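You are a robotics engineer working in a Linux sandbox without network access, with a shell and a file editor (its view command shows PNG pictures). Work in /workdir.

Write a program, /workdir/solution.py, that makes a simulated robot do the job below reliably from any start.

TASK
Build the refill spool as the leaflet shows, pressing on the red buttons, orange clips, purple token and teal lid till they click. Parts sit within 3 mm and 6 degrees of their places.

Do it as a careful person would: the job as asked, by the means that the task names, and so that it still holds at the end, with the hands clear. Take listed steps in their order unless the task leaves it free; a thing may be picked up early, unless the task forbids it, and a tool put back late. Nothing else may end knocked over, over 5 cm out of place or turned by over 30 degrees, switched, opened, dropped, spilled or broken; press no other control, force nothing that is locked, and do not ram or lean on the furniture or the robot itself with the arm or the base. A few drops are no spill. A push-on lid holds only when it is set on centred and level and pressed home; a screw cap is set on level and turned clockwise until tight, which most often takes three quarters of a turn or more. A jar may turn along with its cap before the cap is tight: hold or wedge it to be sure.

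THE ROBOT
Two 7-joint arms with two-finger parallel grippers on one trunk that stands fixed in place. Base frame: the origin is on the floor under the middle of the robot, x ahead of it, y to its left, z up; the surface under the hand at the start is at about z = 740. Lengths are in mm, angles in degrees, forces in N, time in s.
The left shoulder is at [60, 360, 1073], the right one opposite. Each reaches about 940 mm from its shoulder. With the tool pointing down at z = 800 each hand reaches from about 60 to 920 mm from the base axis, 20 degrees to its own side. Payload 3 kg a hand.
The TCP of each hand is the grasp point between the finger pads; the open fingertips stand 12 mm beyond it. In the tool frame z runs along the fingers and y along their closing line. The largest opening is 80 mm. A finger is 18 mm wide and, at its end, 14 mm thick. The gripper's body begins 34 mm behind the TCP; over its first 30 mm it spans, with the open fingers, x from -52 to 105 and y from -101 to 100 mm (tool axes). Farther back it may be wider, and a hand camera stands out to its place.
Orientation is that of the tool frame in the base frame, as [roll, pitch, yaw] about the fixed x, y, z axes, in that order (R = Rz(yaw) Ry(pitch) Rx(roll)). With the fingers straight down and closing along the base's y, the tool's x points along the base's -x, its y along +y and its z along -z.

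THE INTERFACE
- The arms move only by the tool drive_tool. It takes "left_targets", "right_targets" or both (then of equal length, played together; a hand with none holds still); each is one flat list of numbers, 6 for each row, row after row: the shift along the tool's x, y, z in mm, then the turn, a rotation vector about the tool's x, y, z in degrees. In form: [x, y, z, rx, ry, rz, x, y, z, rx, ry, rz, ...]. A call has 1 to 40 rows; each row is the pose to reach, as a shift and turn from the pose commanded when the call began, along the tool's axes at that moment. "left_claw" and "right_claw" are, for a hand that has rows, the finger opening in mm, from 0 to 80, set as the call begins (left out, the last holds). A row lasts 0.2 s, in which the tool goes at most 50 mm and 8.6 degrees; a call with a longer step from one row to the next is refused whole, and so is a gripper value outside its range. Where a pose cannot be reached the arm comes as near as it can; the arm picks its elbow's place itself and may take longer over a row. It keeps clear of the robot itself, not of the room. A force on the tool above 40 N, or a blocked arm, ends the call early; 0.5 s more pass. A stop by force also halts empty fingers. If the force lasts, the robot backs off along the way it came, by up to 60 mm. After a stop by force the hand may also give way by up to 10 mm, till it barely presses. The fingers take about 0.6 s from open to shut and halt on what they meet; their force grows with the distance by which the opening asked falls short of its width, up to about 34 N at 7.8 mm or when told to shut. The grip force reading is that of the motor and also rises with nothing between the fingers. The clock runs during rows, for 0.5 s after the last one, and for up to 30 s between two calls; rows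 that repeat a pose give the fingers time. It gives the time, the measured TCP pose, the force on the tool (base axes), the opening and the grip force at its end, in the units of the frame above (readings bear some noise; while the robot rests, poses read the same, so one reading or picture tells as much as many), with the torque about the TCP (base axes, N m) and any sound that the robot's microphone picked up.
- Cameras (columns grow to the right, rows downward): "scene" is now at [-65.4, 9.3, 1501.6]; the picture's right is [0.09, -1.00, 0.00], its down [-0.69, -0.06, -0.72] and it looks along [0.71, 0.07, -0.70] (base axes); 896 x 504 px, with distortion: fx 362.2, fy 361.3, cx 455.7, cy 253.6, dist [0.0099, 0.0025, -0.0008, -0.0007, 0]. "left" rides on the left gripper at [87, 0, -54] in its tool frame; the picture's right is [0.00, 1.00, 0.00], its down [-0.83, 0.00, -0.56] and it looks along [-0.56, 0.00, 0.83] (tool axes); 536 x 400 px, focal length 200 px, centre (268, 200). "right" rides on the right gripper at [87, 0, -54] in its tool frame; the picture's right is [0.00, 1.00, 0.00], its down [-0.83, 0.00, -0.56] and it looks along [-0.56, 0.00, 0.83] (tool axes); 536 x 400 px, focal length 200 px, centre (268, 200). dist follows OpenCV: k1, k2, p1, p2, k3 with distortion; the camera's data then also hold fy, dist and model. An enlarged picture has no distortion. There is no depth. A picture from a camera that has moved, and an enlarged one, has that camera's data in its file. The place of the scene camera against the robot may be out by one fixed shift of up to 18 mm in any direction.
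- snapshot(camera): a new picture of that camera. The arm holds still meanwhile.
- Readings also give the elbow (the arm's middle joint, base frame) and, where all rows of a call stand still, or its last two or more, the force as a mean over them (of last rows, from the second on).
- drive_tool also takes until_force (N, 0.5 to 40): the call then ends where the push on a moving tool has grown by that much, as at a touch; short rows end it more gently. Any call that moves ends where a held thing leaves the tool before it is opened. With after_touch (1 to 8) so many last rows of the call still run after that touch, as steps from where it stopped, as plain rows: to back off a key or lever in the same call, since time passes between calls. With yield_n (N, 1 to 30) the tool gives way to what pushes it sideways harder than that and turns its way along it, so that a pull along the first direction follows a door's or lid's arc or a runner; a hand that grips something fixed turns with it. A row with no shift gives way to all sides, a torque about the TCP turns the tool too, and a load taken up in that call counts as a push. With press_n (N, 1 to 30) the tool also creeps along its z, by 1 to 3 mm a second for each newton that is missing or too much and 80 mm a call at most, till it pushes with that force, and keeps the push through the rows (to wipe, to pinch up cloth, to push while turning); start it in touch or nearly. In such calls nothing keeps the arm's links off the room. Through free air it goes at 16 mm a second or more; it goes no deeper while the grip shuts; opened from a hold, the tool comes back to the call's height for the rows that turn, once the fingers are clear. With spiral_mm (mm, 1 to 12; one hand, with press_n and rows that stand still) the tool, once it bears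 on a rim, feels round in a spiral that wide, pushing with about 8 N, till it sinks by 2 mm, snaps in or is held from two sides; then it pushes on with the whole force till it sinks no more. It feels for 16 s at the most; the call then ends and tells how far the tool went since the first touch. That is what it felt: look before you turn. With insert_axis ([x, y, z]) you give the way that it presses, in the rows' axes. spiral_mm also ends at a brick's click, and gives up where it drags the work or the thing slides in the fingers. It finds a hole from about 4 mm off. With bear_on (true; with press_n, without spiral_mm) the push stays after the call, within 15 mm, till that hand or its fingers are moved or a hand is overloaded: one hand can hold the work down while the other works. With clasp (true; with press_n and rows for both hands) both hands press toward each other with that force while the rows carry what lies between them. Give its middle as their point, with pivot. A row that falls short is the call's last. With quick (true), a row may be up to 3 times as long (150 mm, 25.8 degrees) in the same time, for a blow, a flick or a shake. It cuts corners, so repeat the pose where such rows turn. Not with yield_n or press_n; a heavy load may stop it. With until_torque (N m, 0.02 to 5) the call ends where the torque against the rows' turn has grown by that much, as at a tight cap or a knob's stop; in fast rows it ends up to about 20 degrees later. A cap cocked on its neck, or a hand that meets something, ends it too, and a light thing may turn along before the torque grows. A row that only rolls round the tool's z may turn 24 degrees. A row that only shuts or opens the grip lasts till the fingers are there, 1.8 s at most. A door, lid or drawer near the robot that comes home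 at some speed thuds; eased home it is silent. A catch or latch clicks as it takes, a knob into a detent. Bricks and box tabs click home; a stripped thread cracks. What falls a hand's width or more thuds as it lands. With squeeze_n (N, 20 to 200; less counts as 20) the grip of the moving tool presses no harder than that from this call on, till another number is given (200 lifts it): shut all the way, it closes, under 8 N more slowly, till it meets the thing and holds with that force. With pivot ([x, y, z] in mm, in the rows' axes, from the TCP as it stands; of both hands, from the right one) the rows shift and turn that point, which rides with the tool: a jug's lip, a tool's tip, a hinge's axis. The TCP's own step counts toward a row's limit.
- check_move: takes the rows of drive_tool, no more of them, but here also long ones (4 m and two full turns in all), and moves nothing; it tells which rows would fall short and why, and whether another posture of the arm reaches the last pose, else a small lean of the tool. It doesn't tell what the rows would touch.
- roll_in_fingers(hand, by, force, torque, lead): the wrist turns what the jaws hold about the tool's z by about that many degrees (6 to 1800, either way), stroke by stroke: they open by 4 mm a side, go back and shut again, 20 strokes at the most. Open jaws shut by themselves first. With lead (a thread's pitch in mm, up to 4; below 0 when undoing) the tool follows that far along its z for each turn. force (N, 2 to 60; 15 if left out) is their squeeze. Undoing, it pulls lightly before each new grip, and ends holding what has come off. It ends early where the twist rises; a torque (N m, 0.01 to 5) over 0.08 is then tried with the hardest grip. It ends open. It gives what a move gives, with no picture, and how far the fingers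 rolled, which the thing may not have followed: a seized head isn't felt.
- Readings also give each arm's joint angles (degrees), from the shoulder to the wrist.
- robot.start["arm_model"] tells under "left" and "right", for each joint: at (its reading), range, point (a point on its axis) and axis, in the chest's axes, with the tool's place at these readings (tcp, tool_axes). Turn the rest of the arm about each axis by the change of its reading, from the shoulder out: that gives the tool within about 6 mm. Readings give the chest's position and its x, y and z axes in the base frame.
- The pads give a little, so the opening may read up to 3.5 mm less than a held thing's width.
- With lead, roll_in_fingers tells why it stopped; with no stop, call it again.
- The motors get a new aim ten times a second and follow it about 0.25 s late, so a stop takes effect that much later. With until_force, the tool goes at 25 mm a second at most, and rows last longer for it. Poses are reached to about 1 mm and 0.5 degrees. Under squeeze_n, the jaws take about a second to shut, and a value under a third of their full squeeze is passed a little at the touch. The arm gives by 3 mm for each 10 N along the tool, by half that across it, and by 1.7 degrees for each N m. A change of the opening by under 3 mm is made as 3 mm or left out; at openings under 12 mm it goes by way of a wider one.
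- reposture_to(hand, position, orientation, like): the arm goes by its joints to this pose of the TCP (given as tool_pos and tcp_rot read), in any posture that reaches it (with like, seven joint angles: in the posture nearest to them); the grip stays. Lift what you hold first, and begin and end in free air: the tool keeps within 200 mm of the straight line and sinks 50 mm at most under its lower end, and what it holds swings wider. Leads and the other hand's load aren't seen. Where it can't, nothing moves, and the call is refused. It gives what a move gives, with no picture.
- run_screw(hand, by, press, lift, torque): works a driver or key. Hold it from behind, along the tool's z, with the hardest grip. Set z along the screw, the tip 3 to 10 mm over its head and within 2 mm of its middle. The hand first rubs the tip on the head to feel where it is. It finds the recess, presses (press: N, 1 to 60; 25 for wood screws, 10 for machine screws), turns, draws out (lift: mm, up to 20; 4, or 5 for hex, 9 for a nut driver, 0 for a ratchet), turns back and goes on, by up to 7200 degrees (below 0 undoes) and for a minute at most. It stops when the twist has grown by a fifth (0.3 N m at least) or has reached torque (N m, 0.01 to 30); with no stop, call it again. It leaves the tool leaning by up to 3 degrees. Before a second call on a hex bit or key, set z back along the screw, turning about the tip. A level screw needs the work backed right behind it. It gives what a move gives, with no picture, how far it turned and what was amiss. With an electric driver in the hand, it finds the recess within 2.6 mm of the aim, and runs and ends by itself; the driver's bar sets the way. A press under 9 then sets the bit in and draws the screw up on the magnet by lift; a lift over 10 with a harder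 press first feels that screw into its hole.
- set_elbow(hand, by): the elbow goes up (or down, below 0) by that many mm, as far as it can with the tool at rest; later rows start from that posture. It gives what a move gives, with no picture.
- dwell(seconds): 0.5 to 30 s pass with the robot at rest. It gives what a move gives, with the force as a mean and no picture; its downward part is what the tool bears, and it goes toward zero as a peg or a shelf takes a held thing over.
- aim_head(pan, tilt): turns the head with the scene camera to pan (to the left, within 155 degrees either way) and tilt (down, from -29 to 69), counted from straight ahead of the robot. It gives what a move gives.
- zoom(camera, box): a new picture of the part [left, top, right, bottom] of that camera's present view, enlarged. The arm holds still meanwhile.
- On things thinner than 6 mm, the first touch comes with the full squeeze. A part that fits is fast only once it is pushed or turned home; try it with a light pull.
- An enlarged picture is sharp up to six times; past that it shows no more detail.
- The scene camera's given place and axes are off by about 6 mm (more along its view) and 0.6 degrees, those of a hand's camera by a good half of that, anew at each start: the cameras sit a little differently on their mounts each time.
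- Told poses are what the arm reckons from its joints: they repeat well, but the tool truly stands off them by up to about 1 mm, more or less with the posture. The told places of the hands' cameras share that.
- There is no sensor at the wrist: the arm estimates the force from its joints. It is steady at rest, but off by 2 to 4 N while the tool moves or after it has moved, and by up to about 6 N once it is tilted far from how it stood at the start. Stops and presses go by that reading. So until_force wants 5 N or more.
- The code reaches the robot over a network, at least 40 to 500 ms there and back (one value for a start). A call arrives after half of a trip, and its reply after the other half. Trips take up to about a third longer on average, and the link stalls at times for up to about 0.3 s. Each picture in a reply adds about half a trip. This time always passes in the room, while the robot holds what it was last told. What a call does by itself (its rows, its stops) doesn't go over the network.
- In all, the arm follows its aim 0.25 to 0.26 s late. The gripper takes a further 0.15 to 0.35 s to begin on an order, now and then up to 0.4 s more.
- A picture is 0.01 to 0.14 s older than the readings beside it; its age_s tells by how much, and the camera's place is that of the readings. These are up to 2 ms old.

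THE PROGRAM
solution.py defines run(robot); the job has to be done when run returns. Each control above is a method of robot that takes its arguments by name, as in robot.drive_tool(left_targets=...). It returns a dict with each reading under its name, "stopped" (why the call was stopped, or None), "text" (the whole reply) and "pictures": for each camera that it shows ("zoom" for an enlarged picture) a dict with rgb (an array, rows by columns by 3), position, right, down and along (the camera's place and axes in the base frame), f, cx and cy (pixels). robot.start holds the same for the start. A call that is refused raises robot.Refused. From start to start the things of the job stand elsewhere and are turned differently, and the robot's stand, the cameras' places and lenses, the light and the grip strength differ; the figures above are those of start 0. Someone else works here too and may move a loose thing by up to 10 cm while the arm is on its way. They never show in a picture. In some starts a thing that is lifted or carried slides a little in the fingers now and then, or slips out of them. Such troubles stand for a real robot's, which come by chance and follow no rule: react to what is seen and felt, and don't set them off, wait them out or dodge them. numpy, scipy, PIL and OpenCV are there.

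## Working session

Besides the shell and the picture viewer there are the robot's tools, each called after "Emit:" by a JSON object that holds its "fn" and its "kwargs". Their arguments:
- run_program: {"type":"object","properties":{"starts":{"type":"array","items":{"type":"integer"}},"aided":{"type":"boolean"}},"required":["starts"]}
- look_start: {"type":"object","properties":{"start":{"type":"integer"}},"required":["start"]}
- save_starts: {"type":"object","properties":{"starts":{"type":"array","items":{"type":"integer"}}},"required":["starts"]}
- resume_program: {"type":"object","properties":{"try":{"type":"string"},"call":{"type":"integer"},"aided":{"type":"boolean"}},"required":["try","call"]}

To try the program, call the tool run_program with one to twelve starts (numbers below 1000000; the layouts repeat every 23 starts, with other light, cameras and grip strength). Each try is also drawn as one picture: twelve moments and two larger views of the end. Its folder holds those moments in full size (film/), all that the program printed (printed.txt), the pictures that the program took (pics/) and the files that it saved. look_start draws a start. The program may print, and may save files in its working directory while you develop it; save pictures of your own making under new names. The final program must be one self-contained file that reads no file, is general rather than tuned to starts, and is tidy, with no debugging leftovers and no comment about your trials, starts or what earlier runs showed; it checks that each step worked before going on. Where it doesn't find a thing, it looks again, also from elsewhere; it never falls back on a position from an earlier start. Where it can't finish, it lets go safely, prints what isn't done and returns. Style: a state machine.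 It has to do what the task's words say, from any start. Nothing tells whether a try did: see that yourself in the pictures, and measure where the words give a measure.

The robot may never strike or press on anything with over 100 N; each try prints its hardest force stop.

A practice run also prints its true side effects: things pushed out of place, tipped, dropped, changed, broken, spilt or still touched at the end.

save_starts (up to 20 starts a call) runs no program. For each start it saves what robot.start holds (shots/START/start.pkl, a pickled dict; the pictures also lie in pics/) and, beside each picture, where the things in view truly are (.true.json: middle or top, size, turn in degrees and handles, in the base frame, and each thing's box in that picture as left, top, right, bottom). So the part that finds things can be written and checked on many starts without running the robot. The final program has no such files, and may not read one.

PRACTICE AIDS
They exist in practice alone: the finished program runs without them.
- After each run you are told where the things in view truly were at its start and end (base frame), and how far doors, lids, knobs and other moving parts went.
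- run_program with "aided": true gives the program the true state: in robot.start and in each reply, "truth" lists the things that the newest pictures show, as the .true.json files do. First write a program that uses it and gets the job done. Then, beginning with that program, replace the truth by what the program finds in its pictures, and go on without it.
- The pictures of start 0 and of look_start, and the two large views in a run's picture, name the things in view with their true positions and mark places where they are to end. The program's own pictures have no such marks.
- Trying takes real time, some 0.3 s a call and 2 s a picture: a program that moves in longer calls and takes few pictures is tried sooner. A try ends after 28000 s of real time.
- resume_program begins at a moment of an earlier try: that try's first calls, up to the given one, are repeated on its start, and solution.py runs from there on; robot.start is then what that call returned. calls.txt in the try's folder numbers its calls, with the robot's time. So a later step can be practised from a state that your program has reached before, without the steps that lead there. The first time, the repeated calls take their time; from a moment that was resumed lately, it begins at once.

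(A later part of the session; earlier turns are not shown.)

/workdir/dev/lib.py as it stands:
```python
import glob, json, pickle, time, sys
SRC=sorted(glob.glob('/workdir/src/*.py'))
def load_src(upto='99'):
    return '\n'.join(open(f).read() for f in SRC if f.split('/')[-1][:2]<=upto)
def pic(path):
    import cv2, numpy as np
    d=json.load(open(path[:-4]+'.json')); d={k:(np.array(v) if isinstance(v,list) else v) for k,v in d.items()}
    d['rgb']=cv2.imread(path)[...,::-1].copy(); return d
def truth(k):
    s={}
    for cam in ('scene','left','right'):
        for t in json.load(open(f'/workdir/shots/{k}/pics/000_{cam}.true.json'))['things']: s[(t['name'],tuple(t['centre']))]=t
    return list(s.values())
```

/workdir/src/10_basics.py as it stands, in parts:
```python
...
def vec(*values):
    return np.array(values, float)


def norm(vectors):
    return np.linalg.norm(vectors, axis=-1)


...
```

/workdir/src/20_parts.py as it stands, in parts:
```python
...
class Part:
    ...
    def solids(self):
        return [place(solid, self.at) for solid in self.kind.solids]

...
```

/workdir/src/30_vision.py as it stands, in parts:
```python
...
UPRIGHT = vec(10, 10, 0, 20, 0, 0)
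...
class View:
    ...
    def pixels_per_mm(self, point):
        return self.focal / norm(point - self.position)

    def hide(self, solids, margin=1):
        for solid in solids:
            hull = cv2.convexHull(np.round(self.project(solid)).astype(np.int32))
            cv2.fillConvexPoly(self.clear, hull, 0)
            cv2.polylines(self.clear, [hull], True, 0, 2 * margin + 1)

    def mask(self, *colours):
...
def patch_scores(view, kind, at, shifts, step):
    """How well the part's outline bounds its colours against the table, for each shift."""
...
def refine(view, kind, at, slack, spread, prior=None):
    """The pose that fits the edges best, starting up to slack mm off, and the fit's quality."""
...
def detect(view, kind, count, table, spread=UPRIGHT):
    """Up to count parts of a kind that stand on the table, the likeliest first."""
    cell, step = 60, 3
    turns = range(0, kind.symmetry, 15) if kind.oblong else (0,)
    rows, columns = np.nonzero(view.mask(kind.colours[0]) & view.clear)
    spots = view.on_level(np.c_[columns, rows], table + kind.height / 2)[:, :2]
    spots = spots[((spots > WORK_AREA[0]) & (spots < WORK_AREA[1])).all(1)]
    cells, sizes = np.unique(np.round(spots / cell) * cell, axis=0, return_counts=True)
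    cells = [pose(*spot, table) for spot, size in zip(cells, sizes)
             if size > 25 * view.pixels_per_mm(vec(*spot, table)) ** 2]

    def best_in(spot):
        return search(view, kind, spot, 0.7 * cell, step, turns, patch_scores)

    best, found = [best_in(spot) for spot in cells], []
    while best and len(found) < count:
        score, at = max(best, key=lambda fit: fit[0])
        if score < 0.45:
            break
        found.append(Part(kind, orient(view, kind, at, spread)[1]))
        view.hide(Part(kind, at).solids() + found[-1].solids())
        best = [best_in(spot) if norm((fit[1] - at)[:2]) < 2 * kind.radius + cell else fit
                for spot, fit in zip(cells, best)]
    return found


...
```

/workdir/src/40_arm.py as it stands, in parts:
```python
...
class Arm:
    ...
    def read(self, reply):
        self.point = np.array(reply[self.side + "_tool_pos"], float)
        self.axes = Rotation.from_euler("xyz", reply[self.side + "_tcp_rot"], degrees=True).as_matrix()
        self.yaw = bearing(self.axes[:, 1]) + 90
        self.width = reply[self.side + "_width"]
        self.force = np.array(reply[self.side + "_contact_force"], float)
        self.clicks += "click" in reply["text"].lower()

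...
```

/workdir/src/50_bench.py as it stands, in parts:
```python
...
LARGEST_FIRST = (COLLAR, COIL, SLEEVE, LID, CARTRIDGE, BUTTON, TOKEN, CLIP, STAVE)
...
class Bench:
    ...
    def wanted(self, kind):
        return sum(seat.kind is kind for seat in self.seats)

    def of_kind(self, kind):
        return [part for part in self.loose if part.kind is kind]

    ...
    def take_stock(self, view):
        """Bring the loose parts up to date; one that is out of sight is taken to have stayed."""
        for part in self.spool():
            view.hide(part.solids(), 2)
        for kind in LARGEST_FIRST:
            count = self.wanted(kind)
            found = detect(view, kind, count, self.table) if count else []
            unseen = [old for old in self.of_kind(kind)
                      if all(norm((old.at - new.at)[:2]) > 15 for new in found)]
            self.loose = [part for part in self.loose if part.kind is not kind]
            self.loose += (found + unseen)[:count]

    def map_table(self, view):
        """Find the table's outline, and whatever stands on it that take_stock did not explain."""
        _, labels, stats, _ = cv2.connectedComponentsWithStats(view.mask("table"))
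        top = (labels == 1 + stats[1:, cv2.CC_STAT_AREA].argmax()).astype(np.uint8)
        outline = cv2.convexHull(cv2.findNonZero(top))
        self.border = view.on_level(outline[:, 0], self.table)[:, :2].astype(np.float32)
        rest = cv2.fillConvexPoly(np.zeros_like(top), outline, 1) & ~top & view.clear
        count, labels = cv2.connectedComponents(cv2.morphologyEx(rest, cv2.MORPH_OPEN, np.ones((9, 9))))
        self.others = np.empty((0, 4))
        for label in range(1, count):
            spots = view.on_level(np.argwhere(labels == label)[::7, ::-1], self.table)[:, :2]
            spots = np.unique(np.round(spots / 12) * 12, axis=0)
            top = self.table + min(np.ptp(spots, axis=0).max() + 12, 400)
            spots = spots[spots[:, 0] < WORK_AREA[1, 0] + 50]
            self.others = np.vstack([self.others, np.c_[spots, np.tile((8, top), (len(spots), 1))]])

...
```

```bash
            return np.inf
        gap = arm.clearance(at, opening, obstacles)
        if gap < 1:
            return np.inf
        return (max(0, 10 - gap) / 3 + max(0, arm.stretch(at) - 670) / 15
                + (arm.twist(at) / 90) ** 2 + abs(at[4]) / 3)

    def best_move(self, part, goal, leans, seat=None, arms=None):
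        """The easiest way to take a part to a goal, turned any way that comes to the same."""
        kind = part.kind
        obstacles = self.obstacles(without=part)
        turns = range(0, 360, kind.symmetry or 15) if seat else (0,)
        if seat and not kind.symmetry:
            goal = pose(*goal[:3], goal[3] + wrap(part.at[3] - goal[3], 15) * 0)
        best, known = None, {}
        for arm, lean, grip in product(arms or self.arms, leans, kind.grips):
            move = Move(part, arm, grip, lean, goal, seat)
            start = move.stance_at(part.at)
            taking = self.effort(arm, start, move.opening(16), obstacles)
            if taking == np.inf:
                continue
            taking += sum(3 for other, yaw in self.avoid if other is arm and abs(wrap(yaw - start[3])) < 35)
            for yaw in turns:
                end = raised(move.stance_at(goal + pose(0, 0, 0, yaw)), kind.release if seat else 0)
                key = arm, grip.width, *np.round(arm.unwound(end))
                if key not in known:
                    known[key] = self.effort(arm, end, move.opening(10), obstacles)
                cost = taking + known[key] + abs(arm.unwound(end)[3] - arm.unwound(start)[3]) / 120
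                if cost < (best.cost if best else np.inf):
                    best = Move(part, arm, grip, lean, goal + pose(0, 0, 0, yaw), seat, cost)
        return best

    def best_fit(self, parts, seats):
        """The easiest way to take one of the parts straight to one of the seats."""
        for leans in ((0,), FIT_LEANS):
            moves = [self.best_move(part, compose(self.base.at, seat.at), leans, seat)
                     for part in parts for seat in seats]
            if any(moves):
                return min(filter(None, moves), key=lambda move: move.cost)

    def best_shift(self, part, site):
        """A move to a spot nearby that is off the spool's site and within both reaches needed."""
        seats = [seat for seat in self.seats if seat.kind is part.kind]
        obstacles = self.obstacles(without=part, spool=self.spool() + self.spool(site, self.fitted + self.seats))
        spots = self.free_spots(part.kind.radius + 25, obstacles)
        at_ease = [[arm.stretch(stance(spot + 30 * UP, 0)) < FULL_STRETCH - 25
                    and any(arm.stretch(stance(raised(compose(site, seat.at), 30)[:3], 0)) < FULL_STRETCH for seat in seats)
                    for arm in self.arms] for spot in spots]
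        spots = spots[np.any(at_ease, axis=1) & (norm(spots - part.at[:3]) > 20)]
        spots = spots[gaps(spots, np.vstack([p.columns() for p in self.spool(site, [])])).min(1) > part.kind.radius + 40]
        for spot in sorted(spots, key=lambda spot: norm(spot - part.at[:3]))[:40]:
            move = self.best_move(part, pose(*spot, part.at[3]), MOVE_LEANS)
            if move:
                return move

    def in_the_way(self, site):
        """The loose parts that would be under the spool there, or too near it to be taken."""
        return [part for part in self.loose
                if gaps(site[None, :3], part.columns()).min() < 88 + (6 if part.kind.height > 15 else 24)]

    def best_site(self):
        """Where to build: each seat in reach of its part's arm, with little to clear away."""
        def trouble(site):
            far = 0
            for seat in self.seats:
                sides = {part.at[1] < -120 for part in self.of_kind(seat.kind)}
                arm = self.arms[sides == {True}]
                far += arm.stretch(stance(raised(compose(site, seat.at), 20)[:3], 0)) > FULL_STRETCH - 3
            moved = norm((site - self.base.at)[:4])
            return (2 * far + sum(0.5 + part.kind.radius / 10 for part in self.in_the_way(site))
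                    + moved / 150 + (moved > 0))

        spots = self.free_spots(100, np.vstack([self.others, [(0, 0, 0, 0)]]))
        spots = spots[norm(spots - self.base.at[:3]) < 160]
        yaws = self.base.at[3] + vec(0, -15, 15, 30)
        return min([self.base.at] + [pose(*spot, yaw) for spot in spots for yaw in yaws], key=trouble)


EOF
cat > src/60_job.py <<'EOF'
# ---------------------------------------------------------------- the job

class State(Enum):
    MEASURE = auto()
    SURVEY = auto()
    PLAN = auto()
    PICK = auto()
    SET_DOWN = auto()
    FIT = auto()
    PRESS = auto()
    CHECK = auto()
    RECOVER = auto()
    GIVE_UP = auto()
    DONE = auto()


class Job:
    def __init__(self, robot):
        self.robot = robot
        self.arms = [Arm(robot, "left"), Arm(robot, "right")]
        self.bench = Bench(self.arms)
        self.scene_mount = np.zeros(6)
        self.site = None
        self.move = None
        self.held = None
        self.setbacks = 0

    def run(self):
        state = State.MEASURE
        while state is not State.DONE:
            try:
                state = getattr(self, state.name.lower())()
            except Setback as setback:
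                print("Setback:", setback)
                state = State.RECOVER

    # -- looking

    def park(self):
        for arm in self.arms:
            if norm((arm.goal - arm.rest)[:3]) > 5:
                arm.travel(arm.rest, self.bench.table + 170)

    def scene(self):
        """The whole table as the scene camera sees it, with the arms out of the way."""
        self.park()
        whole = self.robot.start["pictures"]["scene"]
        (near, right), (far, left) = WORK_AREA + [[20, 20], [-40, -20]]
        middle = (left + right) / 2
        boxes = [zoom_box(whole, block((near, far), sides, self.bench.table + vec(0, 60)))
                 for sides in ((middle - 10, left), (right, middle + 10))]
        return mosaic([self.robot.zoom(camera="scene", box=box)["pictures"]["zoom"] for box in boxes],
                      self.scene_mount)

    def close_up(self, arm, part, reach):
        return arm.picture(place(turned((part.kind.radius + reach, 0), (part.kind.radius + reach, 0)), part.at)
                           if part.kind.radius > 80 else
                           place(turned((part.kind.radius + reach, 0), (part.kind.radius + reach, part.kind.height)), part.at))

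    def look_from(self, arm, part, yaw, height):
        """Bring the hand's camera to look down on a large part, from the side toward yaw."""
        at = stance(part.at[:3] + height * UP + (0.68 * (height + 54) - 87) * heading(yaw), yaw)
        arm.travel(arm.drawn_in(at), self.bench.table + 130)

    def measure_spool(self, arm, reach=10):
        """Fix the spool's pose from where the hand is."""
        bench = self.bench
        kind = assembly(bench.fitted)
        level = 49 if any(part.kind is COLLAR for part in bench.fitted) else 0
        view = arm.picture(ring(88 + reach, level) + bench.base.at[:3])
        if self.held is not None:
            view.hide(Part(self.move.part.kind, self.in_hand()).solids(), 6)
        quality, at = locate(view, kind, bench.base.at, reach)
        if quality < 0.4:
            raise Setback("the spool is not where it was seen")
        bench.base.at = at
        return view

    def in_hand(self):
        """The pose of the part that is held."""
        arm = self.move.arm
        shift, axes = self.held
        axes = arm.axes @ axes
        yaw = bearing(axes[:, 0])
        return np.r_[arm.point + arm.axes @ shift, yaw, turn_between(np.eye(3), axes @ spin(-yaw))[:2]]

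    def note_hold(self, at):
        arm = self.move.arm
        self.held = (at[:3] - arm.point) @ arm.axes, arm.axes.T @ turn([at[4], at[5], 0]) @ spin(at[3])

    def stance_to_put(self, at):
        """The tool's pose that has the held part at a pose."""
        shift, axes = self.held
        tool = spin(at[3]) @ axes.T
        yaw = bearing(tool[:, 1]) + 90
        lean = np.degrees(np.arcsin(tool[:, 2] @ heading(yaw)))
        return stance(at[:3] - tool_axes(yaw, lean) @ shift, yaw, lean)

    def check_hold(self):
        """See that the part is still between the fingers, and how it sits there."""
        move, arm = self.move, self.move.arm
        if abs(arm.width - move.grip.width) > 4:
            self.held = None
            raise Setback(f"the {move.part.kind.name} is not between the fingers")
        expected = Part(move.part.kind, self.in_hand())
        view = self.close_up(arm, expected, 6)
        quality, at = refine(view, expected.kind, expected.at, 2, (1, 1, 0.1, 2, 0, 0))
        if quality > 0.5:
            self.note_hold(at)

    # -- the states

    def measure(self):
        """Find the flanges, feel the table's height, and calibrate the three cameras on them."""
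        bench = self.bench
        view = self.scene()
        bench.find_flanges(view)
        flanges = [bench.base] + bench.of_kind(COLLAR)
        seen = [(sighting(view, flange, 10)[0], flange) for flange in flanges]
        self.scene_mount = calibrate(seen, self.scene_mount, (15, 15, 15, 0.5, 0.5, 0.5), (5, 5, 0, 5, 0, 0))[0]
        bench.take_stock(view)
        bench.map_table(view)
        self.feel_table()
        for arm, flange in zip(self.arms, flanges):
            flange.at[2] = bench.table
            toward = bearing(arm.shoulder - flange.at[:3])
            sightings = []
            for yaw, height in ((0, 180), (70, 130), (0, 110), (-70, 130)):
                self.look_from(arm, flange, toward + yaw, height)
                reach = 20 if sightings else 45
                match, at = sighting(self.close_up(arm, flange, reach), flange, reach)
                flange.at[[0, 1, 3]] = at[[0, 1, 3]]
                sightings.append((match, flange))
            arm.mount, quality = calibrate(sightings, arm.mount, (8, 8, 8, 0.5, 0.5, 0.5), UPRIGHT)
            if quality < 0.5:
                raise Setback(f"the {arm.side} camera's pictures do not agree")
            self.park()
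        self.scene_mount = calibrate(seen, np.zeros(6), (15, 15, 15, 0.5, 0.5, 0.5), np.zeros(6))[0]
        bench.loose = flanges[1:]
        return State.SURVEY

    def feel_table(self):
        bench = self.bench
        obstacles = bench.obstacles() + (0, 0, 25, 0)
        options = [(bench.effort(arm, at, 0, obstacles), arm, at) for arm in self.arms
                   for at in (stance(spot + FINGER_TIP * UP, 180) for spot in bench.free_spots(35, obstacles)[::3])]
        _, arm, at = min(options, key=lambda option: option[0] + norm((option[2] - bench.base.at[:5])[:2]) / 100)
        arm.travel(raised(at, 30), bench.table + 170, opening=0)
        if not arm.lower(at[2] - 25, step=2):
            raise Setback("the table is not where it should be")
        bench.table = arm.point[2] - FINGER_TIP
        arm.go(raised(arm.goal, 30))
        arm.go(raised(arm.goal, 120), opening=80)
        if arm is not self.arms[0]:
            self.park()

    def survey(self):
        bench = self.bench
        view = self.scene()
        kind = assembly(bench.fitted)
        quality, at = locate(view, kind, bench.base.at, 8)
        if quality < 0.4:
            quality, at = locate(view, kind, bench.base.at, 130)
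        if quality < 0.4:
            raise Setback("the spool is not in sight")
        if norm((at - bench.base.at)[:4]) > 4:
            bench.base.at = at
        bench.take_stock(view)
        bench.map_table(view)
        return State.PLAN

    def plan(self):
        bench = self.bench
        if not bench.seats:
            return State.DONE
        if not bench.fitted:
            if self.site is None:
                self.site = bench.best_site()
            if norm((self.site - bench.base.at)[:2]) > 5:
                blockers = bench.in_the_way(self.site)
                self.move = (bench.best_shift(blockers[0], self.site) if blockers
                             else bench.best_move(bench.base, self.site, MOVE_LEANS))
                return State.PICK if self.move else State.GIVE_UP
        kind = bench.seats[0].kind
        parts = bench.of_kind(kind)
        self.move = bench.best_fit(parts, [seat for seat in bench.seats if seat.kind is kind])
        for part in parts:
            self.move = self.move or bench.best_shift(part, bench.base.at)
        return State.PICK if self.move else State.GIVE_UP

    def pick(self):
        bench, move = self.bench, self.move
        arm, part, kind = move.arm, move.part, move.part.kind
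        large = kind.radius > 50
        if large and move.seat:
            self.look_from(arm, bench.base, bearing(arm.shoulder - bench.base.at[:3]), 170)
            self.measure_spool(arm)
        over = raised(move.stance_at(part.at), 150 if large else 75)
        arm.travel(over, bench.table + 130, move.opening(16))
        quality, at = locate(self.close_up(arm, part, 14), kind, part.at, 12)
        if quality < 0.5:
            raise Setback(f"the {kind.name} is not where it was seen")
        at[3] = part.at[3] + wrap(at[3] - part.at[3], kind.symmetry or 360)
        turned_by = abs(at[3] - part.at[3])
        part.at = at
        if turned_by > 20:
            return State.PLAN
        grasp = move.stance_at(at)
        arm.go(raised(grasp, kind.height - move.grip.tips + 15))
        if arm.lower(grasp[2]):
            raise Setback(f"the fingers met something over the {kind.name}")
        arm.settle()
        arm.set_fingers(0)
        self.note_hold(at)
        shift, _ = self.held
        shift[1] = ((at[:3] - grasp[:3]) @ tool_axes(*grasp[3:]))[1]
        if abs(arm.width - move.grip.width) > 4:
            self.held = None
            raise Setback(f"the fingers did not close on the {kind.name}")
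        return State.FIT if move.seat else State.SET_DOWN

    def carry(self, to):
        """Take the held part over everything on its way to a pose."""
        bench, move, arm = self.bench, self.move, self.move.arm
        kind, start = move.part.kind, self.in_hand()
        obstacles = bench.obstacles(without=move.part)
        way = np.linspace(start[:3], to[:3], 40)
        near = (norm(way[:, None, :2] - obstacles[:, :2]) - obstacles[:, 2]).min(0)
        floor = max(obstacles[near < kind.radius + 10, 3].max(initial=bench.table) + 15, to[2])
        hand = obstacles[(near < 125) & (obstacles[:, 3] < bench.table + 120), 3].max(initial=0) - 10
        height = max(floor + arm.point[2] - start[2], hand + abs(move.lean))
        arm.travel(self.stance_to_put(to), height, step=20 if kind is COIL else 30)

    def let_go(self):
        move, arm = self.move, self.move.arm
        arm.set_fingers(move.opening(10))
        self.held = None
        arm.go(raised(arm.goal, 40), step=20)

    def set_down(self):
        move, arm = self.move, self.move.arm
        self.carry(raised(move.goal, 10))
        self.check_hold()
        arm.lower(self.stance_to_put(move.goal)[2] - 0.5, step=2)
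        move.part.at = pose(*self.in_hand()[:2], self.bench.table, self.in_hand()[3])
        self.let_go()
        return State.SURVEY

    def fit(self):
        bench, move, arm = self.bench, self.move, self.move.arm
        kind = move.part.kind
        relative = pose(*move.seat.at[:3], move.goal[3] - bench.base.at[3])
        self.carry(raised(compose(bench.base.at, relative), kind.entry + (10 if kind.radius > 50 else 45)))
        self.check_hold()
        if kind.radius < 50:
            self.measure_spool(arm)
        seated = self.stance_to_put(compose(bench.base.at, relative))
        bottom = seated[2] + kind.release
        for shift in [vec(0, 0, 0), *ring(1, 0, 4), *ring(2, 0, 6)]:
            arm.go(raised(seated, kind.entry + 4) + stance(shift, 0))
            arm.lower(bottom - (0 if kind.release else 2), force=10, step=2)
            if arm.point[2] < bottom + (min(kind.entry - 2, 5) if kind.clicks else 1.5):
                self.seated = seated
                return State.PRESS
            arm.go(raised(arm.goal, 5))
        raise Setback(f"the {kind.name} does not go into its place")

    def press(self):
        move, arm = self.move, self.move.arm
        if move.part.kind.clicks:
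            clicks = arm.clicks
            for force in (15, 25, 35):
                arm.lower(self.seated[2] - 12, force=force, step=1.5)
                if arm.clicks > clicks:
                    break
        self.let_go()
        return State.CHECK

    def check(self):
        bench, move, arm = self.bench, self.move, self.move.arm
        bench.loose.remove(move.part)
        bench.seats.remove(move.seat)
        bench.fitted.append(move.seat)
        self.look_from(arm, bench.base, arm.goal[3], 170)
        self.measure_spool(arm)
        return State.SURVEY

    def recover(self):
        return State.GIVE_UP

    def give_up(self):
        print("Not done:", ", ".join(seat.kind.name for seat in self.bench.seats))
        return State.DONE


def run(robot):
    Job(robot).run()
EOF
cat > dev/wrap.py <<'EOF'


# ======================= development only =======================
import pickle as _pk, time as _tm, traceback as _tb, sys as _sys
np.set_printoptions(precision=2, suppress=True, linewidth=200)
_LOG = open("log.txt", "w")
def _log(*a):
    print(*a, file=_LOG, flush=True)

def _strip(r):
    r = dict(r)
    if "pictures" in r:
        r["pictures"] = {k: {a: b for a, b in v.items() if a != "rgb"} for k, v in r["pictures"].items()}
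    return r

class _Recorder:
    def __init__(s, robot):
        s.robot, s.start, s.Refused, s.n, s.t = robot, robot.start, robot.Refused, 0, 0
        s.f = open("rec.pkl", "wb"); _pk.dump(("start", {}, _strip(robot.start)), s.f)
    def __getattr__(s, name):
        def call(**k):
            r = getattr(s.robot, name)(**k); s.n += 1
            _pk.dump((name, k, _strip(r)), s.f); s.f.flush()
            s.t = r.get("t", s.t)
            if name == "zoom": _log(f"    #{s.n} zoom", k["camera"], k["box"])
            else:
                side = "left" if "left_targets" in k or k.get("hand") == "left" else "right"
                extra = [l for l in r["text"].split("\n") if not l.startswith(("t:", "left", "right", "chest", "head"))]
                _log(f"    #{s.n} t{s.t:.0f} {side[0]} n{len(k.get(side + '_targets', [])) // 6}", {a: b for a, b in k.items() if "targets" not in a} or "",
                     np.array(r[side + "_tool_pos"]), "yaw%.1f" % r[side + "_tcp_rot"][2], "F", np.array(r[side + "_contact_force"]), "w", r[side + "_width"], "el%.0f" % r[side + "_elbow"][2], " ".join(extra)[:300])
            return r
        return call

def _trace(owner, name, show):
    fn = getattr(owner, name) if isinstance(owner, type) else owner[name]
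    def wrapped(*a, **k):
        t = _tm.process_time(); r = fn(*a, **k); msg = show(a, r)
        if msg: _log(f"  {name}:", msg, "(%.1fs)" % (_tm.process_time() - t))
        return r
    setattr(owner, name, wrapped) if isinstance(owner, type) else owner.__setitem__(name, wrapped)

def _fmt_move(m):
    return m and f"{m.part.kind.name} {m.part.at[:4]} {m.arm.side} grip({m.grip.yaw},{m.grip.x:.0f},{m.grip.y:.0f}) lean {m.lean} -> {m.goal[:4]} seat={m.seat is not None} cost {m.cost:.1f}"
_trace(globals(), "locate", lambda a, r: f"{a[1].name} q{r[0]:.2f} {r[1][:4]} d {(r[1] - a[2])[:4]}")
_trace(globals(), "refine", lambda a, r: _sys._getframe(2).f_code.co_name not in ("orient", "<genexpr>") and f"{a[1].name} q{r[0]:.2f} {r[1]} d {(r[1] - a[2])}")
_trace(globals(), "calibrate", lambda a, r: f"{r[0]} q{r[1]:.2f} {[p.at[:4] for p in dict.fromkeys(p for _, p in a[0])]}")
_trace(Bench, "take_stock", lambda a, r: " ".join(f"{p.kind.name.split()[-1][:4]}({p.at[0]:.0f},{p.at[1]:.0f},{p.at[3]:.0f})" for p in a[0].loose))
_trace(Bench, "best_site", lambda a, r: f"{r[:4]}")
_trace(Bench, "map_table", lambda a, r: f"{len(a[0].others)} tops {np.unique(a[0].others[:, 3] - a[0].table)}")
_trace(Job, "plan", lambda a, r: f"{r} {_fmt_move(a[0].move)}")
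_trace(Job, "feel_table", lambda a, r: f"{a[0].bench.table:.2f}")
_trace(Job, "stance_to_put", lambda a, r: f"{r} held {a[0].held[0]}")
def _state(name):
    fn = getattr(Job, name)
    def wrapped(job):
        _log(f"== {name} #{job.robot.n} t{job.robot.t:.0f} {job.move.part.kind.name if job.move else ''}")
        if name in ("survey", "pick", "fit"):
            _pk.dump((name, _freeze(job)), open(f"state_{job.robot.n}.pkl", "wb"))
        try: return fn(job)
        except Setback as e:
            _log("  SETBACK", e); raise
    setattr(Job, name, wrapped)
def _freeze(job):
    b = job.bench; P = lambda ps: [(p.kind.name, p.at) for p in ps]
    return dict(table=b.table, border=b.border, others=b.others, base=b.base.at, loose=P(b.loose), fitted=P(b.fitted), seats=P(b.seats), scene=job.scene_mount, site=job.site,
                arms=[(a.mount, a.aim, a.goal) for a in job.arms])
def _thaw(job, d):
    K = {k.name: k for k in LARGEST_FIRST}; P = lambda ps: [Part(K[n], at) for n, at in ps]; b = job.bench
    b.table, b.border, b.others, b.base = d["table"], d["border"], d["others"], Part(BASE, d["base"])
    b.loose, b.fitted, b.seats = P(d["loose"]), P(d["fitted"]), P(d["seats"]); job.scene_mount, job.site = d["scene"], d["site"]
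    for a, (m, aim, goal) in zip(job.arms, d["arms"]): a.mount, a.aim, a.goal = m, aim, goal
for _s in State:
    if _s is not State.DONE: _state(_s.name.lower())

def run(robot):
    job = Job(_Recorder(robot))
    try:
        if _RESUME:
            d, whole = _pk.loads(_RESUME)
            job.robot.start = dict(robot.start, pictures={"scene": dict(whole, rgb=np.empty((504, 896, 3)))})
            _thaw(job, d); job.measure = lambda: State.SURVEY
        job.run()
    except Exception:
        _log(_tb.format_exc()); print(_tb.format_exc()[-900:])
    _log("END t", job.robot.t, "cpu", _tm.process_time())
EOF
cat > dev/build.py <<'EOF'
"""python3 dev/build.py [clean | dev [run_dir call]]"""
exec(open('/workdir/dev/lib.py').read())
src=''.join(open(f).read() for f in SRC)
if sys.argv[1:2]!=['clean']:
    blob=None
    if len(sys.argv)>3:
        d=pickle.load(open(f'{sys.argv[2]}/state_{sys.argv[3]}.pkl','rb'))[1]
        whole=pickle.load(open('/workdir/shots/%s/start.pkl'%sys.argv[4],'rb'))['pictures']['scene'] if len(sys.argv)>4 else pickle.load(open(f'{sys.argv[2]}/rec.pkl','rb'))[2]['pictures']['scene']
        blob=pickle.dumps((d,{k:v for k,v in whole.items() if k!='rgb'}))
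    src+=open('/workdir/dev/wrap.py').read()+f'\n_RESUME = {blob!r}\n'
open('/workdir/solution.py','w').write(src)
compile(src,'solution.py','exec'); print('built',len(src.split('\n')),'lines')
EOF
cat > dev/t_plan.py <<'EOF'
exec(open('/workdir/dev/lib.py').read()); exec(load_src('60'))
np.set_printoptions(precision=1,suppress=True,linewidth=200)
def draw(view,parts,k=1):
    im=cv2.resize(view.rgb.clip(0,255).astype(np.uint8),None,fx=k,fy=k,interpolation=cv2.INTER_CUBIC)
    for p in parts:
        P,_,_=edges(view,p.kind,p.at)
        for u,v in (view.project(place(P,p.at))+.5)*k-.5: cv2.circle(im,(int(round(u)),int(round(v))),0 if k<2 else 1,(255,255,0) if p.kind.colours[0]!='white' else (255,0,0),-1)
    return im
class R: pass
if __name__=='__main__':
  for k in map(int,sys.argv[1:]):
    r=R(); r.start=pickle.load(open(f'/workdir/shots/{k}/start.pkl','rb')); job=Job(r); b=job.bench
    tiles=[pic(f'/workdir/runs/007_start{k}/pics/00{j}_zoom.png') for j in (3,4)]
    v=mosaic(tiles,np.zeros(6)); t0=time.time()
    b.find_flanges(v); fl=[b.base]+b.loose; T=truth(k)
    seen=[(sighting(v,f,10)[0],f) for f in fl]
    for f in fl:
        t=[t for t in T if t['name']==f.kind.name][0]; assert norm(f.at[:2]-t['centre'][:2])<40 and abs(wrap(f.at[3]-t['yaw']))<5,(f.at,t); f.at=pose(*t['centre'][:2],740,t['yaw'])
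    m,q=calibrate(seen,np.zeros(6),(15,15,15,.5,.5,.5),np.zeros(6))
    v=mosaic(tiles,m); t1=time.time(); b.take_stock(v); b.map_table(v); t2=time.time()
    e=[]
    for p in b.loose:
        c=[t for t in T if t['name']==p.kind.name]
        if c:
            t=min(c,key=lambda t:norm(t['centre'][:2]-p.at[:2])); at=p.at[:2]-(3.2*heading(p.at[3])[:2] if p.kind is STAVE else 0)
            e.append((norm(at-t['centre'][:2]),abs(wrap(p.at[3]-t['yaw'],p.kind.symmetry)) if p.kind.symmetry else 0))
    print('START',k,m,'q%.2f'%q,'n',len(b.loose),'maxerr',np.max(e,0),'%.1f %.1f'%(t1-t0,t2-t1),'others',len(b.others),np.unique(b.others[:,3]))
    im=draw(v,b.loose+[b.base])
    for c in b.others: cv2.circle(im,tuple(int(x) for x in v.project(vec(c[0],c[1],740))),2,(0,255,0),-1)
    cv2.imwrite(f'/workdir/pics/s{k}.png',im[...,::-1])
    out=[]
    for i in range(30):
        t0=time.time(); s=job.plan(); m=job.move
        if s!=State.PICK: out.append(str(s)); break
        out.append(f"{m.part.kind.name.split()[-1][:4]}:{m.arm.side[0]}{m.lean or ''}"+('' if m.seat else f"->{m.goal[[0,1,3]]}")+f"/{m.cost:.0f}"+(f"({time.time()-t0:.0f}s)" if time.time()-t0>2 else ''))
        if m.seat: b.loose.remove(m.part); b.seats.remove(m.seat); b.fitted.append(m.seat)
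        else: m.part.at=m.goal
    print('   ',' '.join(out))
EOF
python3 dev/t_plan.py 0 1 2 3 4 5 6 7 8 9 10 11
```

```text
START 0 [ 8.9 -5.  -5.5 -0.3 -0.1  0.2] q0.76 n 16 maxerr [5.4 0.5] 0.9 10.8 others 401 [1140.]
    butt:r->[590. -15.   0.]/0 butt:r->[605. 150.   0.]/0 flan:l->[710.  60. -66.]/0 stav:l/3 stav:l/3 stav:l/4 stav:l/6 coil:l/4 flan:r/3 butt:l/4 butt:l/4 butt:r/4 butt:l/5 slee:l/2 cart:l/3 lid:r30->[ 815. -300.  -14.]/25 lid:r/3 toke:r/3 clip:r/4 clip:r/5 State.DONE
START 1 [  6.6   4.4 -13.2  -0.2  -0.6   0.1] q0.78 n 16 maxerr [2.9 1. ] 1.1 10.0 others 382 [1140.]
    butt:r->[605. -15.   0.]/0 flan:l->[695.  90. -61.]/0 stav:l/3 stav:l/4 stav:l/4 stav:l/5 coil:l/3 flan:r/4 butt:r/3 butt:l/3 butt:l/4 butt:l/5 slee:l/2 cart:l20->[815. 465.   0.]/19 cart:l/3 lid:r30->[ 815. -300.   29.]/26 lid:r/4 toke:r/3 clip:l/4 clip:r/4 State.DONE
START 2 [ 1.4  3.3 -7.9 -0.3  0.1 -0. ] q0.80 n 16 maxerr [1.8 0.6] 1.2 11.9 others 459 [1140.]
    butt:l->[590.  75.   0.]/0 flan:l->[725.  45. -63.]/0 stav:l/3 stav:l/4 stav:l/4 stav:l/4 coil:l/3 flan:r/5 butt:r/3 butt:l/4 butt:r/4 butt:l/7 slee:l/2 cart:l/4 lid:r/4 toke:r/3 clip:r/5 clip:r/5 State.DONE
START 3 [ -0.8   7.5 -10.5  -0.4   0.2   0.4] q0.80 n 16 maxerr [2.4 0.5] 1.0 11.0 others 262 [1140.]
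    flan:l->[725.  45. -56.]/0 stav:l/2 stav:l/4 stav:l/4 stav:l/5 coil:l/3 flan:r-6/8 butt:l/3 butt:r/3 butt:l/5 butt:l/5 slee:l/3 cart:l20->[815. 465.   0.]/18 cart:l/3 lid:r30->[ 815.  -255.   -28.1]/27 lid:r/4 toke:r/3 clip:r/8 clip:r/5 State.DONE
START 4 [-3.7 -4.  -1.2 -0.1 -0.6  0.2] q0.78 n 16 maxerr [1.7 0.9] 1.0 11.8 others 251 [1140.]
    butt:l->[590. 120.   0.]/0(2s) butt:r->[650. -90.   0.]/0 flan:l->[710.  45. -69.]/0 stav:l/2 stav:l/3 stav:l/4 stav:l/6 coil:l/3 flan:r/3 butt:r/3 butt:l/3 butt:l/3 butt:l/5 slee:l/2 cart:l10->[800. 525.   0.]/13 cart:l/3 lid:r/2 toke:r/3 clip:r/3 clip:r/5 State.DONE
START 5 [-5.6 -0.4 -0.3  0.4 -0.3 -0.6] q0.78 n 16 maxerr [1.9 0.5] 1.0 9.9 others 294 [1140.]
    butt:l->[605.   0.   0.]/0(2s) flan:l->[710.  90. -99.]/0 stav:l/2 stav:l/3 stav:l/4 stav:l/5 coil:l/3 flan:r/5 butt:l/3 butt:l/4 butt:r/6 butt:l/7 slee:l/2 cart:l10->[800. 525.   0.]/11 cart:l/3 State.GIVE_UP
START 6 [  7.4  -1.3 -12.4   0.2  -0.7   0. ] q0.79 n 16 maxerr [2.6 0.8] 0.9 9.5 others 482 [1140.]
    butt:r->[590.  75.   0.]/0 flan:l->[725.  45. -60.]/0 stav:l/2 stav:l/4 stav:l/5 stav:l/5 coil:l/3 flan:r/4 butt:l/3 butt:r/4 butt:l/5 butt:l/6 slee:l/4 State.GIVE_UP
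START 7 [ 2.4 -6.9 -4.1 -0.4  0.1  0.5] q0.78 n 16 maxerr [2.2 0.8] 0.8 10.3 others 253 [1140.]
    butt:r->[605. -30.   0.]/0 flan:l->[725.  45. -65.]/1 stav:l/2 stav:l/4 stav:l/4 stav:l/5 coil:l/3 flan:r-6/9 butt:r/3 butt:l/4 butt:l/5 butt:l/5 slee:l/2 cart:l-6/9 lid:r10->[ 815.  -300.   -27.9]/12 lid:r/4 toke:r/3 clip:r/5 clip:r/6 State.DONE
START 8 [ 5.3 -6.5 -4.1  0.2  0.1  0.9] q0.78 n 16 maxerr [1.8 1.5] 0.9 9.8 others 364 [1140.]
    butt:l->[590. -15.   0.]/0 butt:l->[590. 135.   0.]/0 flan:l->[710.  60. -65.]/0 stav:l/2 stav:l/3 stav:l/4 stav:l/4 coil:l/3 flan:r/4 butt:r/3 butt:l/3 butt:l/4 butt:l/5 slee:l/2 cart:l-6/10 lid:r/4 toke:r/3 clip:r/4 clip:r/5 State.DONE
START 9 [ 10.1  -4.9 -20.3  -0.    0.4  -0. ] q0.80 n 16 maxerr [1.7 0.4] 0.8 10.0 others 408 [1140.]
    flan:l->[710.  45. -72.]/0 stav:l/3 stav:l/3 stav:l/5 stav:l/5 coil:l/3 flan:r-6/8 butt:l/3 butt:l/4 butt:r/3 butt:l/5 slee:l/2 cart:l40->[815. 390.   0.]/33 cart:l/3 lid:r/2 toke:r/3 clip:r/3 clip:l/3 State.DONE
START 10 [-1.8 -2.3  3.   0.2  0.   0.3] q0.78 n 16 maxerr [2.5 0.5] 0.9 9.4 others 450 [1140.]
    butt:r->[590. -15.   0.]/0 butt:r->[620. -60.   0.]/0 flan:l->[710.  60. -62.]/0 stav:l/2 stav:l/4 stav:l/4 stav:l/5 coil:l/3 flan:r/3 butt:l/3 butt:l/4 butt:r/4 butt:l/5 slee:l/2 cart:l/4 lid:r20->[ 815.  -345.   -28.3]/20 lid:r/4 toke:r/3 clip:r/4 clip:r/5 State.DONE
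START 11 [ 20.3  -1.2 -22.2  -0.3   0.1   0.4] q0.80 n 16 maxerr [2.3 0.6] 0.9 9.6 others 327 [1140.]
    flan:l->[710.  30. -82.]/1 stav:l/2 stav:l/3 stav:l/5 State.GIVE_UP
```

```bash
cd /workdir && python3 -m cProfile -s cumtime dev/t_plan.py 11 2>&1 | head -40 | cut -c1-150
```

```text
START 11 [ 20.3  -1.2 -22.2  -0.3   0.1   0.4] q0.80 n 16 maxerr [2.3 0.6] 0.9 9.8 others 327 [1140.]
    flan:l->[710.  30. -82.]/1(2s) stav:l/2 stav:l/3 stav:l/5 State.GIVE_UP
         5177922 function calls (5162936 primitive calls) in 13.946 seconds

   Ordered by: cumulative time

   ncalls  tottime  percall  cumtime  percall filename:lineno(function)
    383/1    0.024    0.000   13.949   13.949 {built-in method builtins.exec}
        1    0.002    0.002   13.949   13.949 t_plan.py:1(<module>)
       10    0.019    0.002   10.350    1.035 <string>:543(detect)
      464    0.027    0.000    9.749    0.021 <string>:464(search)
        1    0.000    0.000    9.684    9.684 <string>:846(take_stock)
      443    0.001    0.000    9.360    0.021 <string>:554(best_in)
     2521    1.661    0.001    9.223    0.004 <string>:449(patch_scores)
    31556    3.727    0.000    3.727    0.000 <string>:318(project)
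     2786    0.785    0.000    2.762    0.001 <string>:390(silhouette)
        5    0.000    0.000    2.563    0.513 <string>:1140(plan)
        1    0.002    0.002    2.125    2.125 <string>:950(best_site)
    10421    0.002    0.000    2.066    0.000 {built-in method builtins.min}
     1157    0.056    0.000    2.063    0.002 <string>:952(trouble)
       56    0.003    0.000    1.424    0.025 __init__.py:1(<module>)
    12406    0.024    0.000    1.174    0.000 <string>:384(lookup)
    53448    0.317    0.000    1.024    0.000 <string>:63(place)
     1158    0.024    0.000    0.953    0.001 <string>:945(in_the_way)
    12406    0.944    0.000    0.944    0.000 {remap}
       22    0.000    0.000    0.830    0.038 <string>:521(orient)
    21642    0.025    0.000    0.822    0.000 <string>:668(stretch)
        1    0.000    0.000    0.804    0.804 <string>:832(find_flanges)
    20430    0.079    0.000    0.776    0.000 <string>:267(columns)
   234606    0.728    0.000    0.728    0.000 {method 'reduce' of 'numpy.ufunc' objects}
    93693    0.082    0.000    0.720    0.000 <string>:29(norm)
    22140    0.169    0.000    0.693    0.000 <string>:660(wrist)
    95104    0.161    0.000    0.686    0.000 <string>:45(spin)
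    93693    0.337    0.000    0.626    0.000 _linalg.py:2623(norm)
    31655    0.367    0.000    0.508    0.000 _index_tricks_impl.py:344(__getitem__)
    470/5    0.003    0.000    0.501    0.100 <frozen importlib._bootstrap>:1349(_find_and_load)
    469/5    0.002    0.000    0.501    0.100 <frozen importlib._bootstrap>:1304(_find_and_load_unlocked)
    448/6    0.002    0.000    0.500    0.083 <frozen importlib._bootstrap>:911(_load_unlocked)
    363/6    0.001    0.000    0.500    0.083 <frozen importlib._bootstrap_external>:1017(exec_module)
   1103/9    0.006    0.000    0.498    0.055 <frozen importlib._bootstrap>:480(_call_with_frames_removed)
```

View /workdir/pics/s6.png

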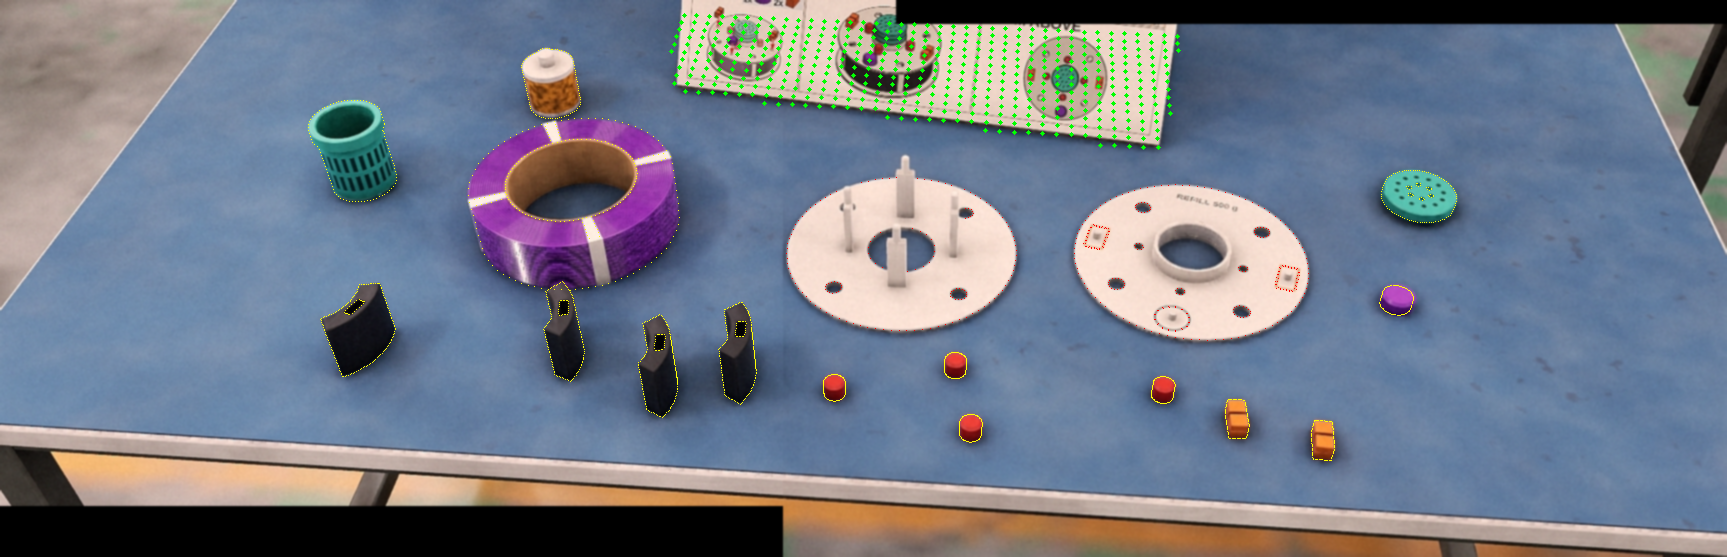

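```bash
cd /workdir && python3 - <<'EOF'
s=open('src/30_vision.py').read()
s=s.replace('''    rows, columns = np.nonzero(view.mask(kind.colours[0]) & view.clear)
''','''    beside_table = cv2.dilate(view.mask("table"), np.ones((13, 13)))
    rows, columns = np.nonzero(view.mask(kind.colours[0]) & view.clear & beside_table)
''').replace("if size > 25 * view.pixels_per_mm(vec(*spot, table)) ** 2]","if size > 15 * view.pixels_per_mm(vec(*spot, table))]")
open('src/30_vision.py','w').write(s)
s=open('src/50_bench.py').read()
old=s[s.index("        for kind in LARGEST_FIRST:"):s.index("    def map_table")]
new='''        for kind in LARGEST_FIRST:
            unseen = []
            for part in self.of_kind(kind):
                quality, at = refine(view, kind, part.at, 4, UPRIGHT)
                if quality > 0.6 and patch_scores(view, kind, at, np.zeros((1, 3)), 3)[0] > 0.5:
                    part.at = at
                    view.hide(part.solids())
                else:
                    unseen.append(part)
                    self.loose.remove(part)
            count = self.wanted(kind) - len(self.of_kind(kind))
            found = detect(view, kind, count, self.table) if count else []
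            unseen = [old for old in unseen if all(norm((old.at - new.at)[:2]) > 15 for new in found)]
            self.loose += (found + unseen)[:count]

'''
s=s.replace(old,new)
open('src/50_bench.py','w').write(s)
EOF
python3 dev/t_plan.py 0 | cut -c1-200; python3 dev/build.py dev
```

```text
START 0 [ 8.9 -5.  -5.5 -0.3 -0.1  0.2] q0.76 n 16 maxerr [5.4 0.5] 0.8 5.6 others 401 [1140.]
    butt:r->[590. -15.   0.]/0 butt:r->[605. 150.   0.]/0 flan:l->[710.  60. -66.]/0 stav:l/3 stav:l/3 stav:l/4 stav:l/6 coil:l/4 flan:r/3 butt:l/4 butt:l/4 butt:r/4 butt:l/5 slee:l/2 cart:l/3 lid:r30
built 1356 lines
```

Emit:
{"fn": "run_program", "kwargs": {"starts": [0]}}

```text
start 0: the program ran to its end; ended at 295 s after 179 calls; force stops 0; side effects: none; picture: runs/008_start0/film.png
truly, at the start (base frame, mm): post flange middle [796.0, 93.0, 771.0], turned -66.0 degrees; hub stave middle [725.0, 250.0, 763.0], turned -71.0 degrees; hub stave middle [658.0, 315.0, 763.0], turned -89.0 degrees; hub stave middle [637.0, 256.0, 763.0], turned -97.0 degrees; hub stave middle [689.0, 406.0, 763.0], turned -74.0 degrees; refill coil middle [877.0, 329.0, 762.0], turned -92.0 degrees; collar flange middle [768.0, -144.0, 748.0], turned -79.0 degrees; drier sleeve middle [697.0, 506.0, 771.0], turned -104.0 degrees; silica gel cartridge middle [753.0, 347.0, 766.0], turned -80.0 degrees; lock button middle [629.0, 82.0, 746.0], turned -85.0 degrees; lock button middle [582.0, 109.0, 746.0], turned -96.0 degrees; lock button middle [621.0, -56.0, 746.0], turned -130.0 degrees; lock button middle [639.0, 2.0, 746.0], turned -60.0 degrees; vented lid middle [910.0, -300.0, 746.0], turned -74.0 degrees; strand clip middle [603.0, -215.0, 746.0], turned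 -81.0 degrees; strand clip middle [608.0, -255.0, 746.0], turned -99.0 degrees
truly, at the end (base frame, mm): post flange middle [711.0, 59.0, 771.0], turned -66.0 degrees; hub stave middle [745.0, 74.0, 767.0], turned 26.0 degrees; hub stave middle [726.0, 25.0, 767.0], turned -68.0 degrees; hub stave middle [677.0, 44.0, 767.0], turned -159.0 degrees; hub stave middle [695.0, 92.0, 767.0], turned 111.0 degrees; refill coil middle [877.0, 329.0, 762.0], turned -92.0 degrees; collar flange middle [768.0, -144.0, 748.0], turned -79.0 degrees; drier sleeve middle [697.0, 506.0, 771.0], turned -104.0 degrees; silica gel cartridge middle [753.0, 347.0, 766.0], turned -80.0 degrees; lock button middle [605.0, 150.0, 746.0], turned -85.0 degrees; lock button middle [582.0, 109.0, 746.0], turned -96.0 degrees; lock button middle [621.0, -56.0, 746.0], turned -130.0 degrees; lock button middle [586.0, -13.0, 746.0], turned -60.0 degrees; vented lid middle [910.0, -300.0, 746.0], turned -74.0 degrees; strand clip middle [603.0, -215.0, 746.0], turned -81.0 degrees; strand clip middle [608.0, -255.0, 746.0], turned -99.0 degrees
Setback: the refill coil is not where it was seen
Not done: refill coil, collar flange, lock button, lock button, lock button, lock button, drier sleeve, silica gel cartridge, vented lid, purple token, strand clip, strand clip
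```

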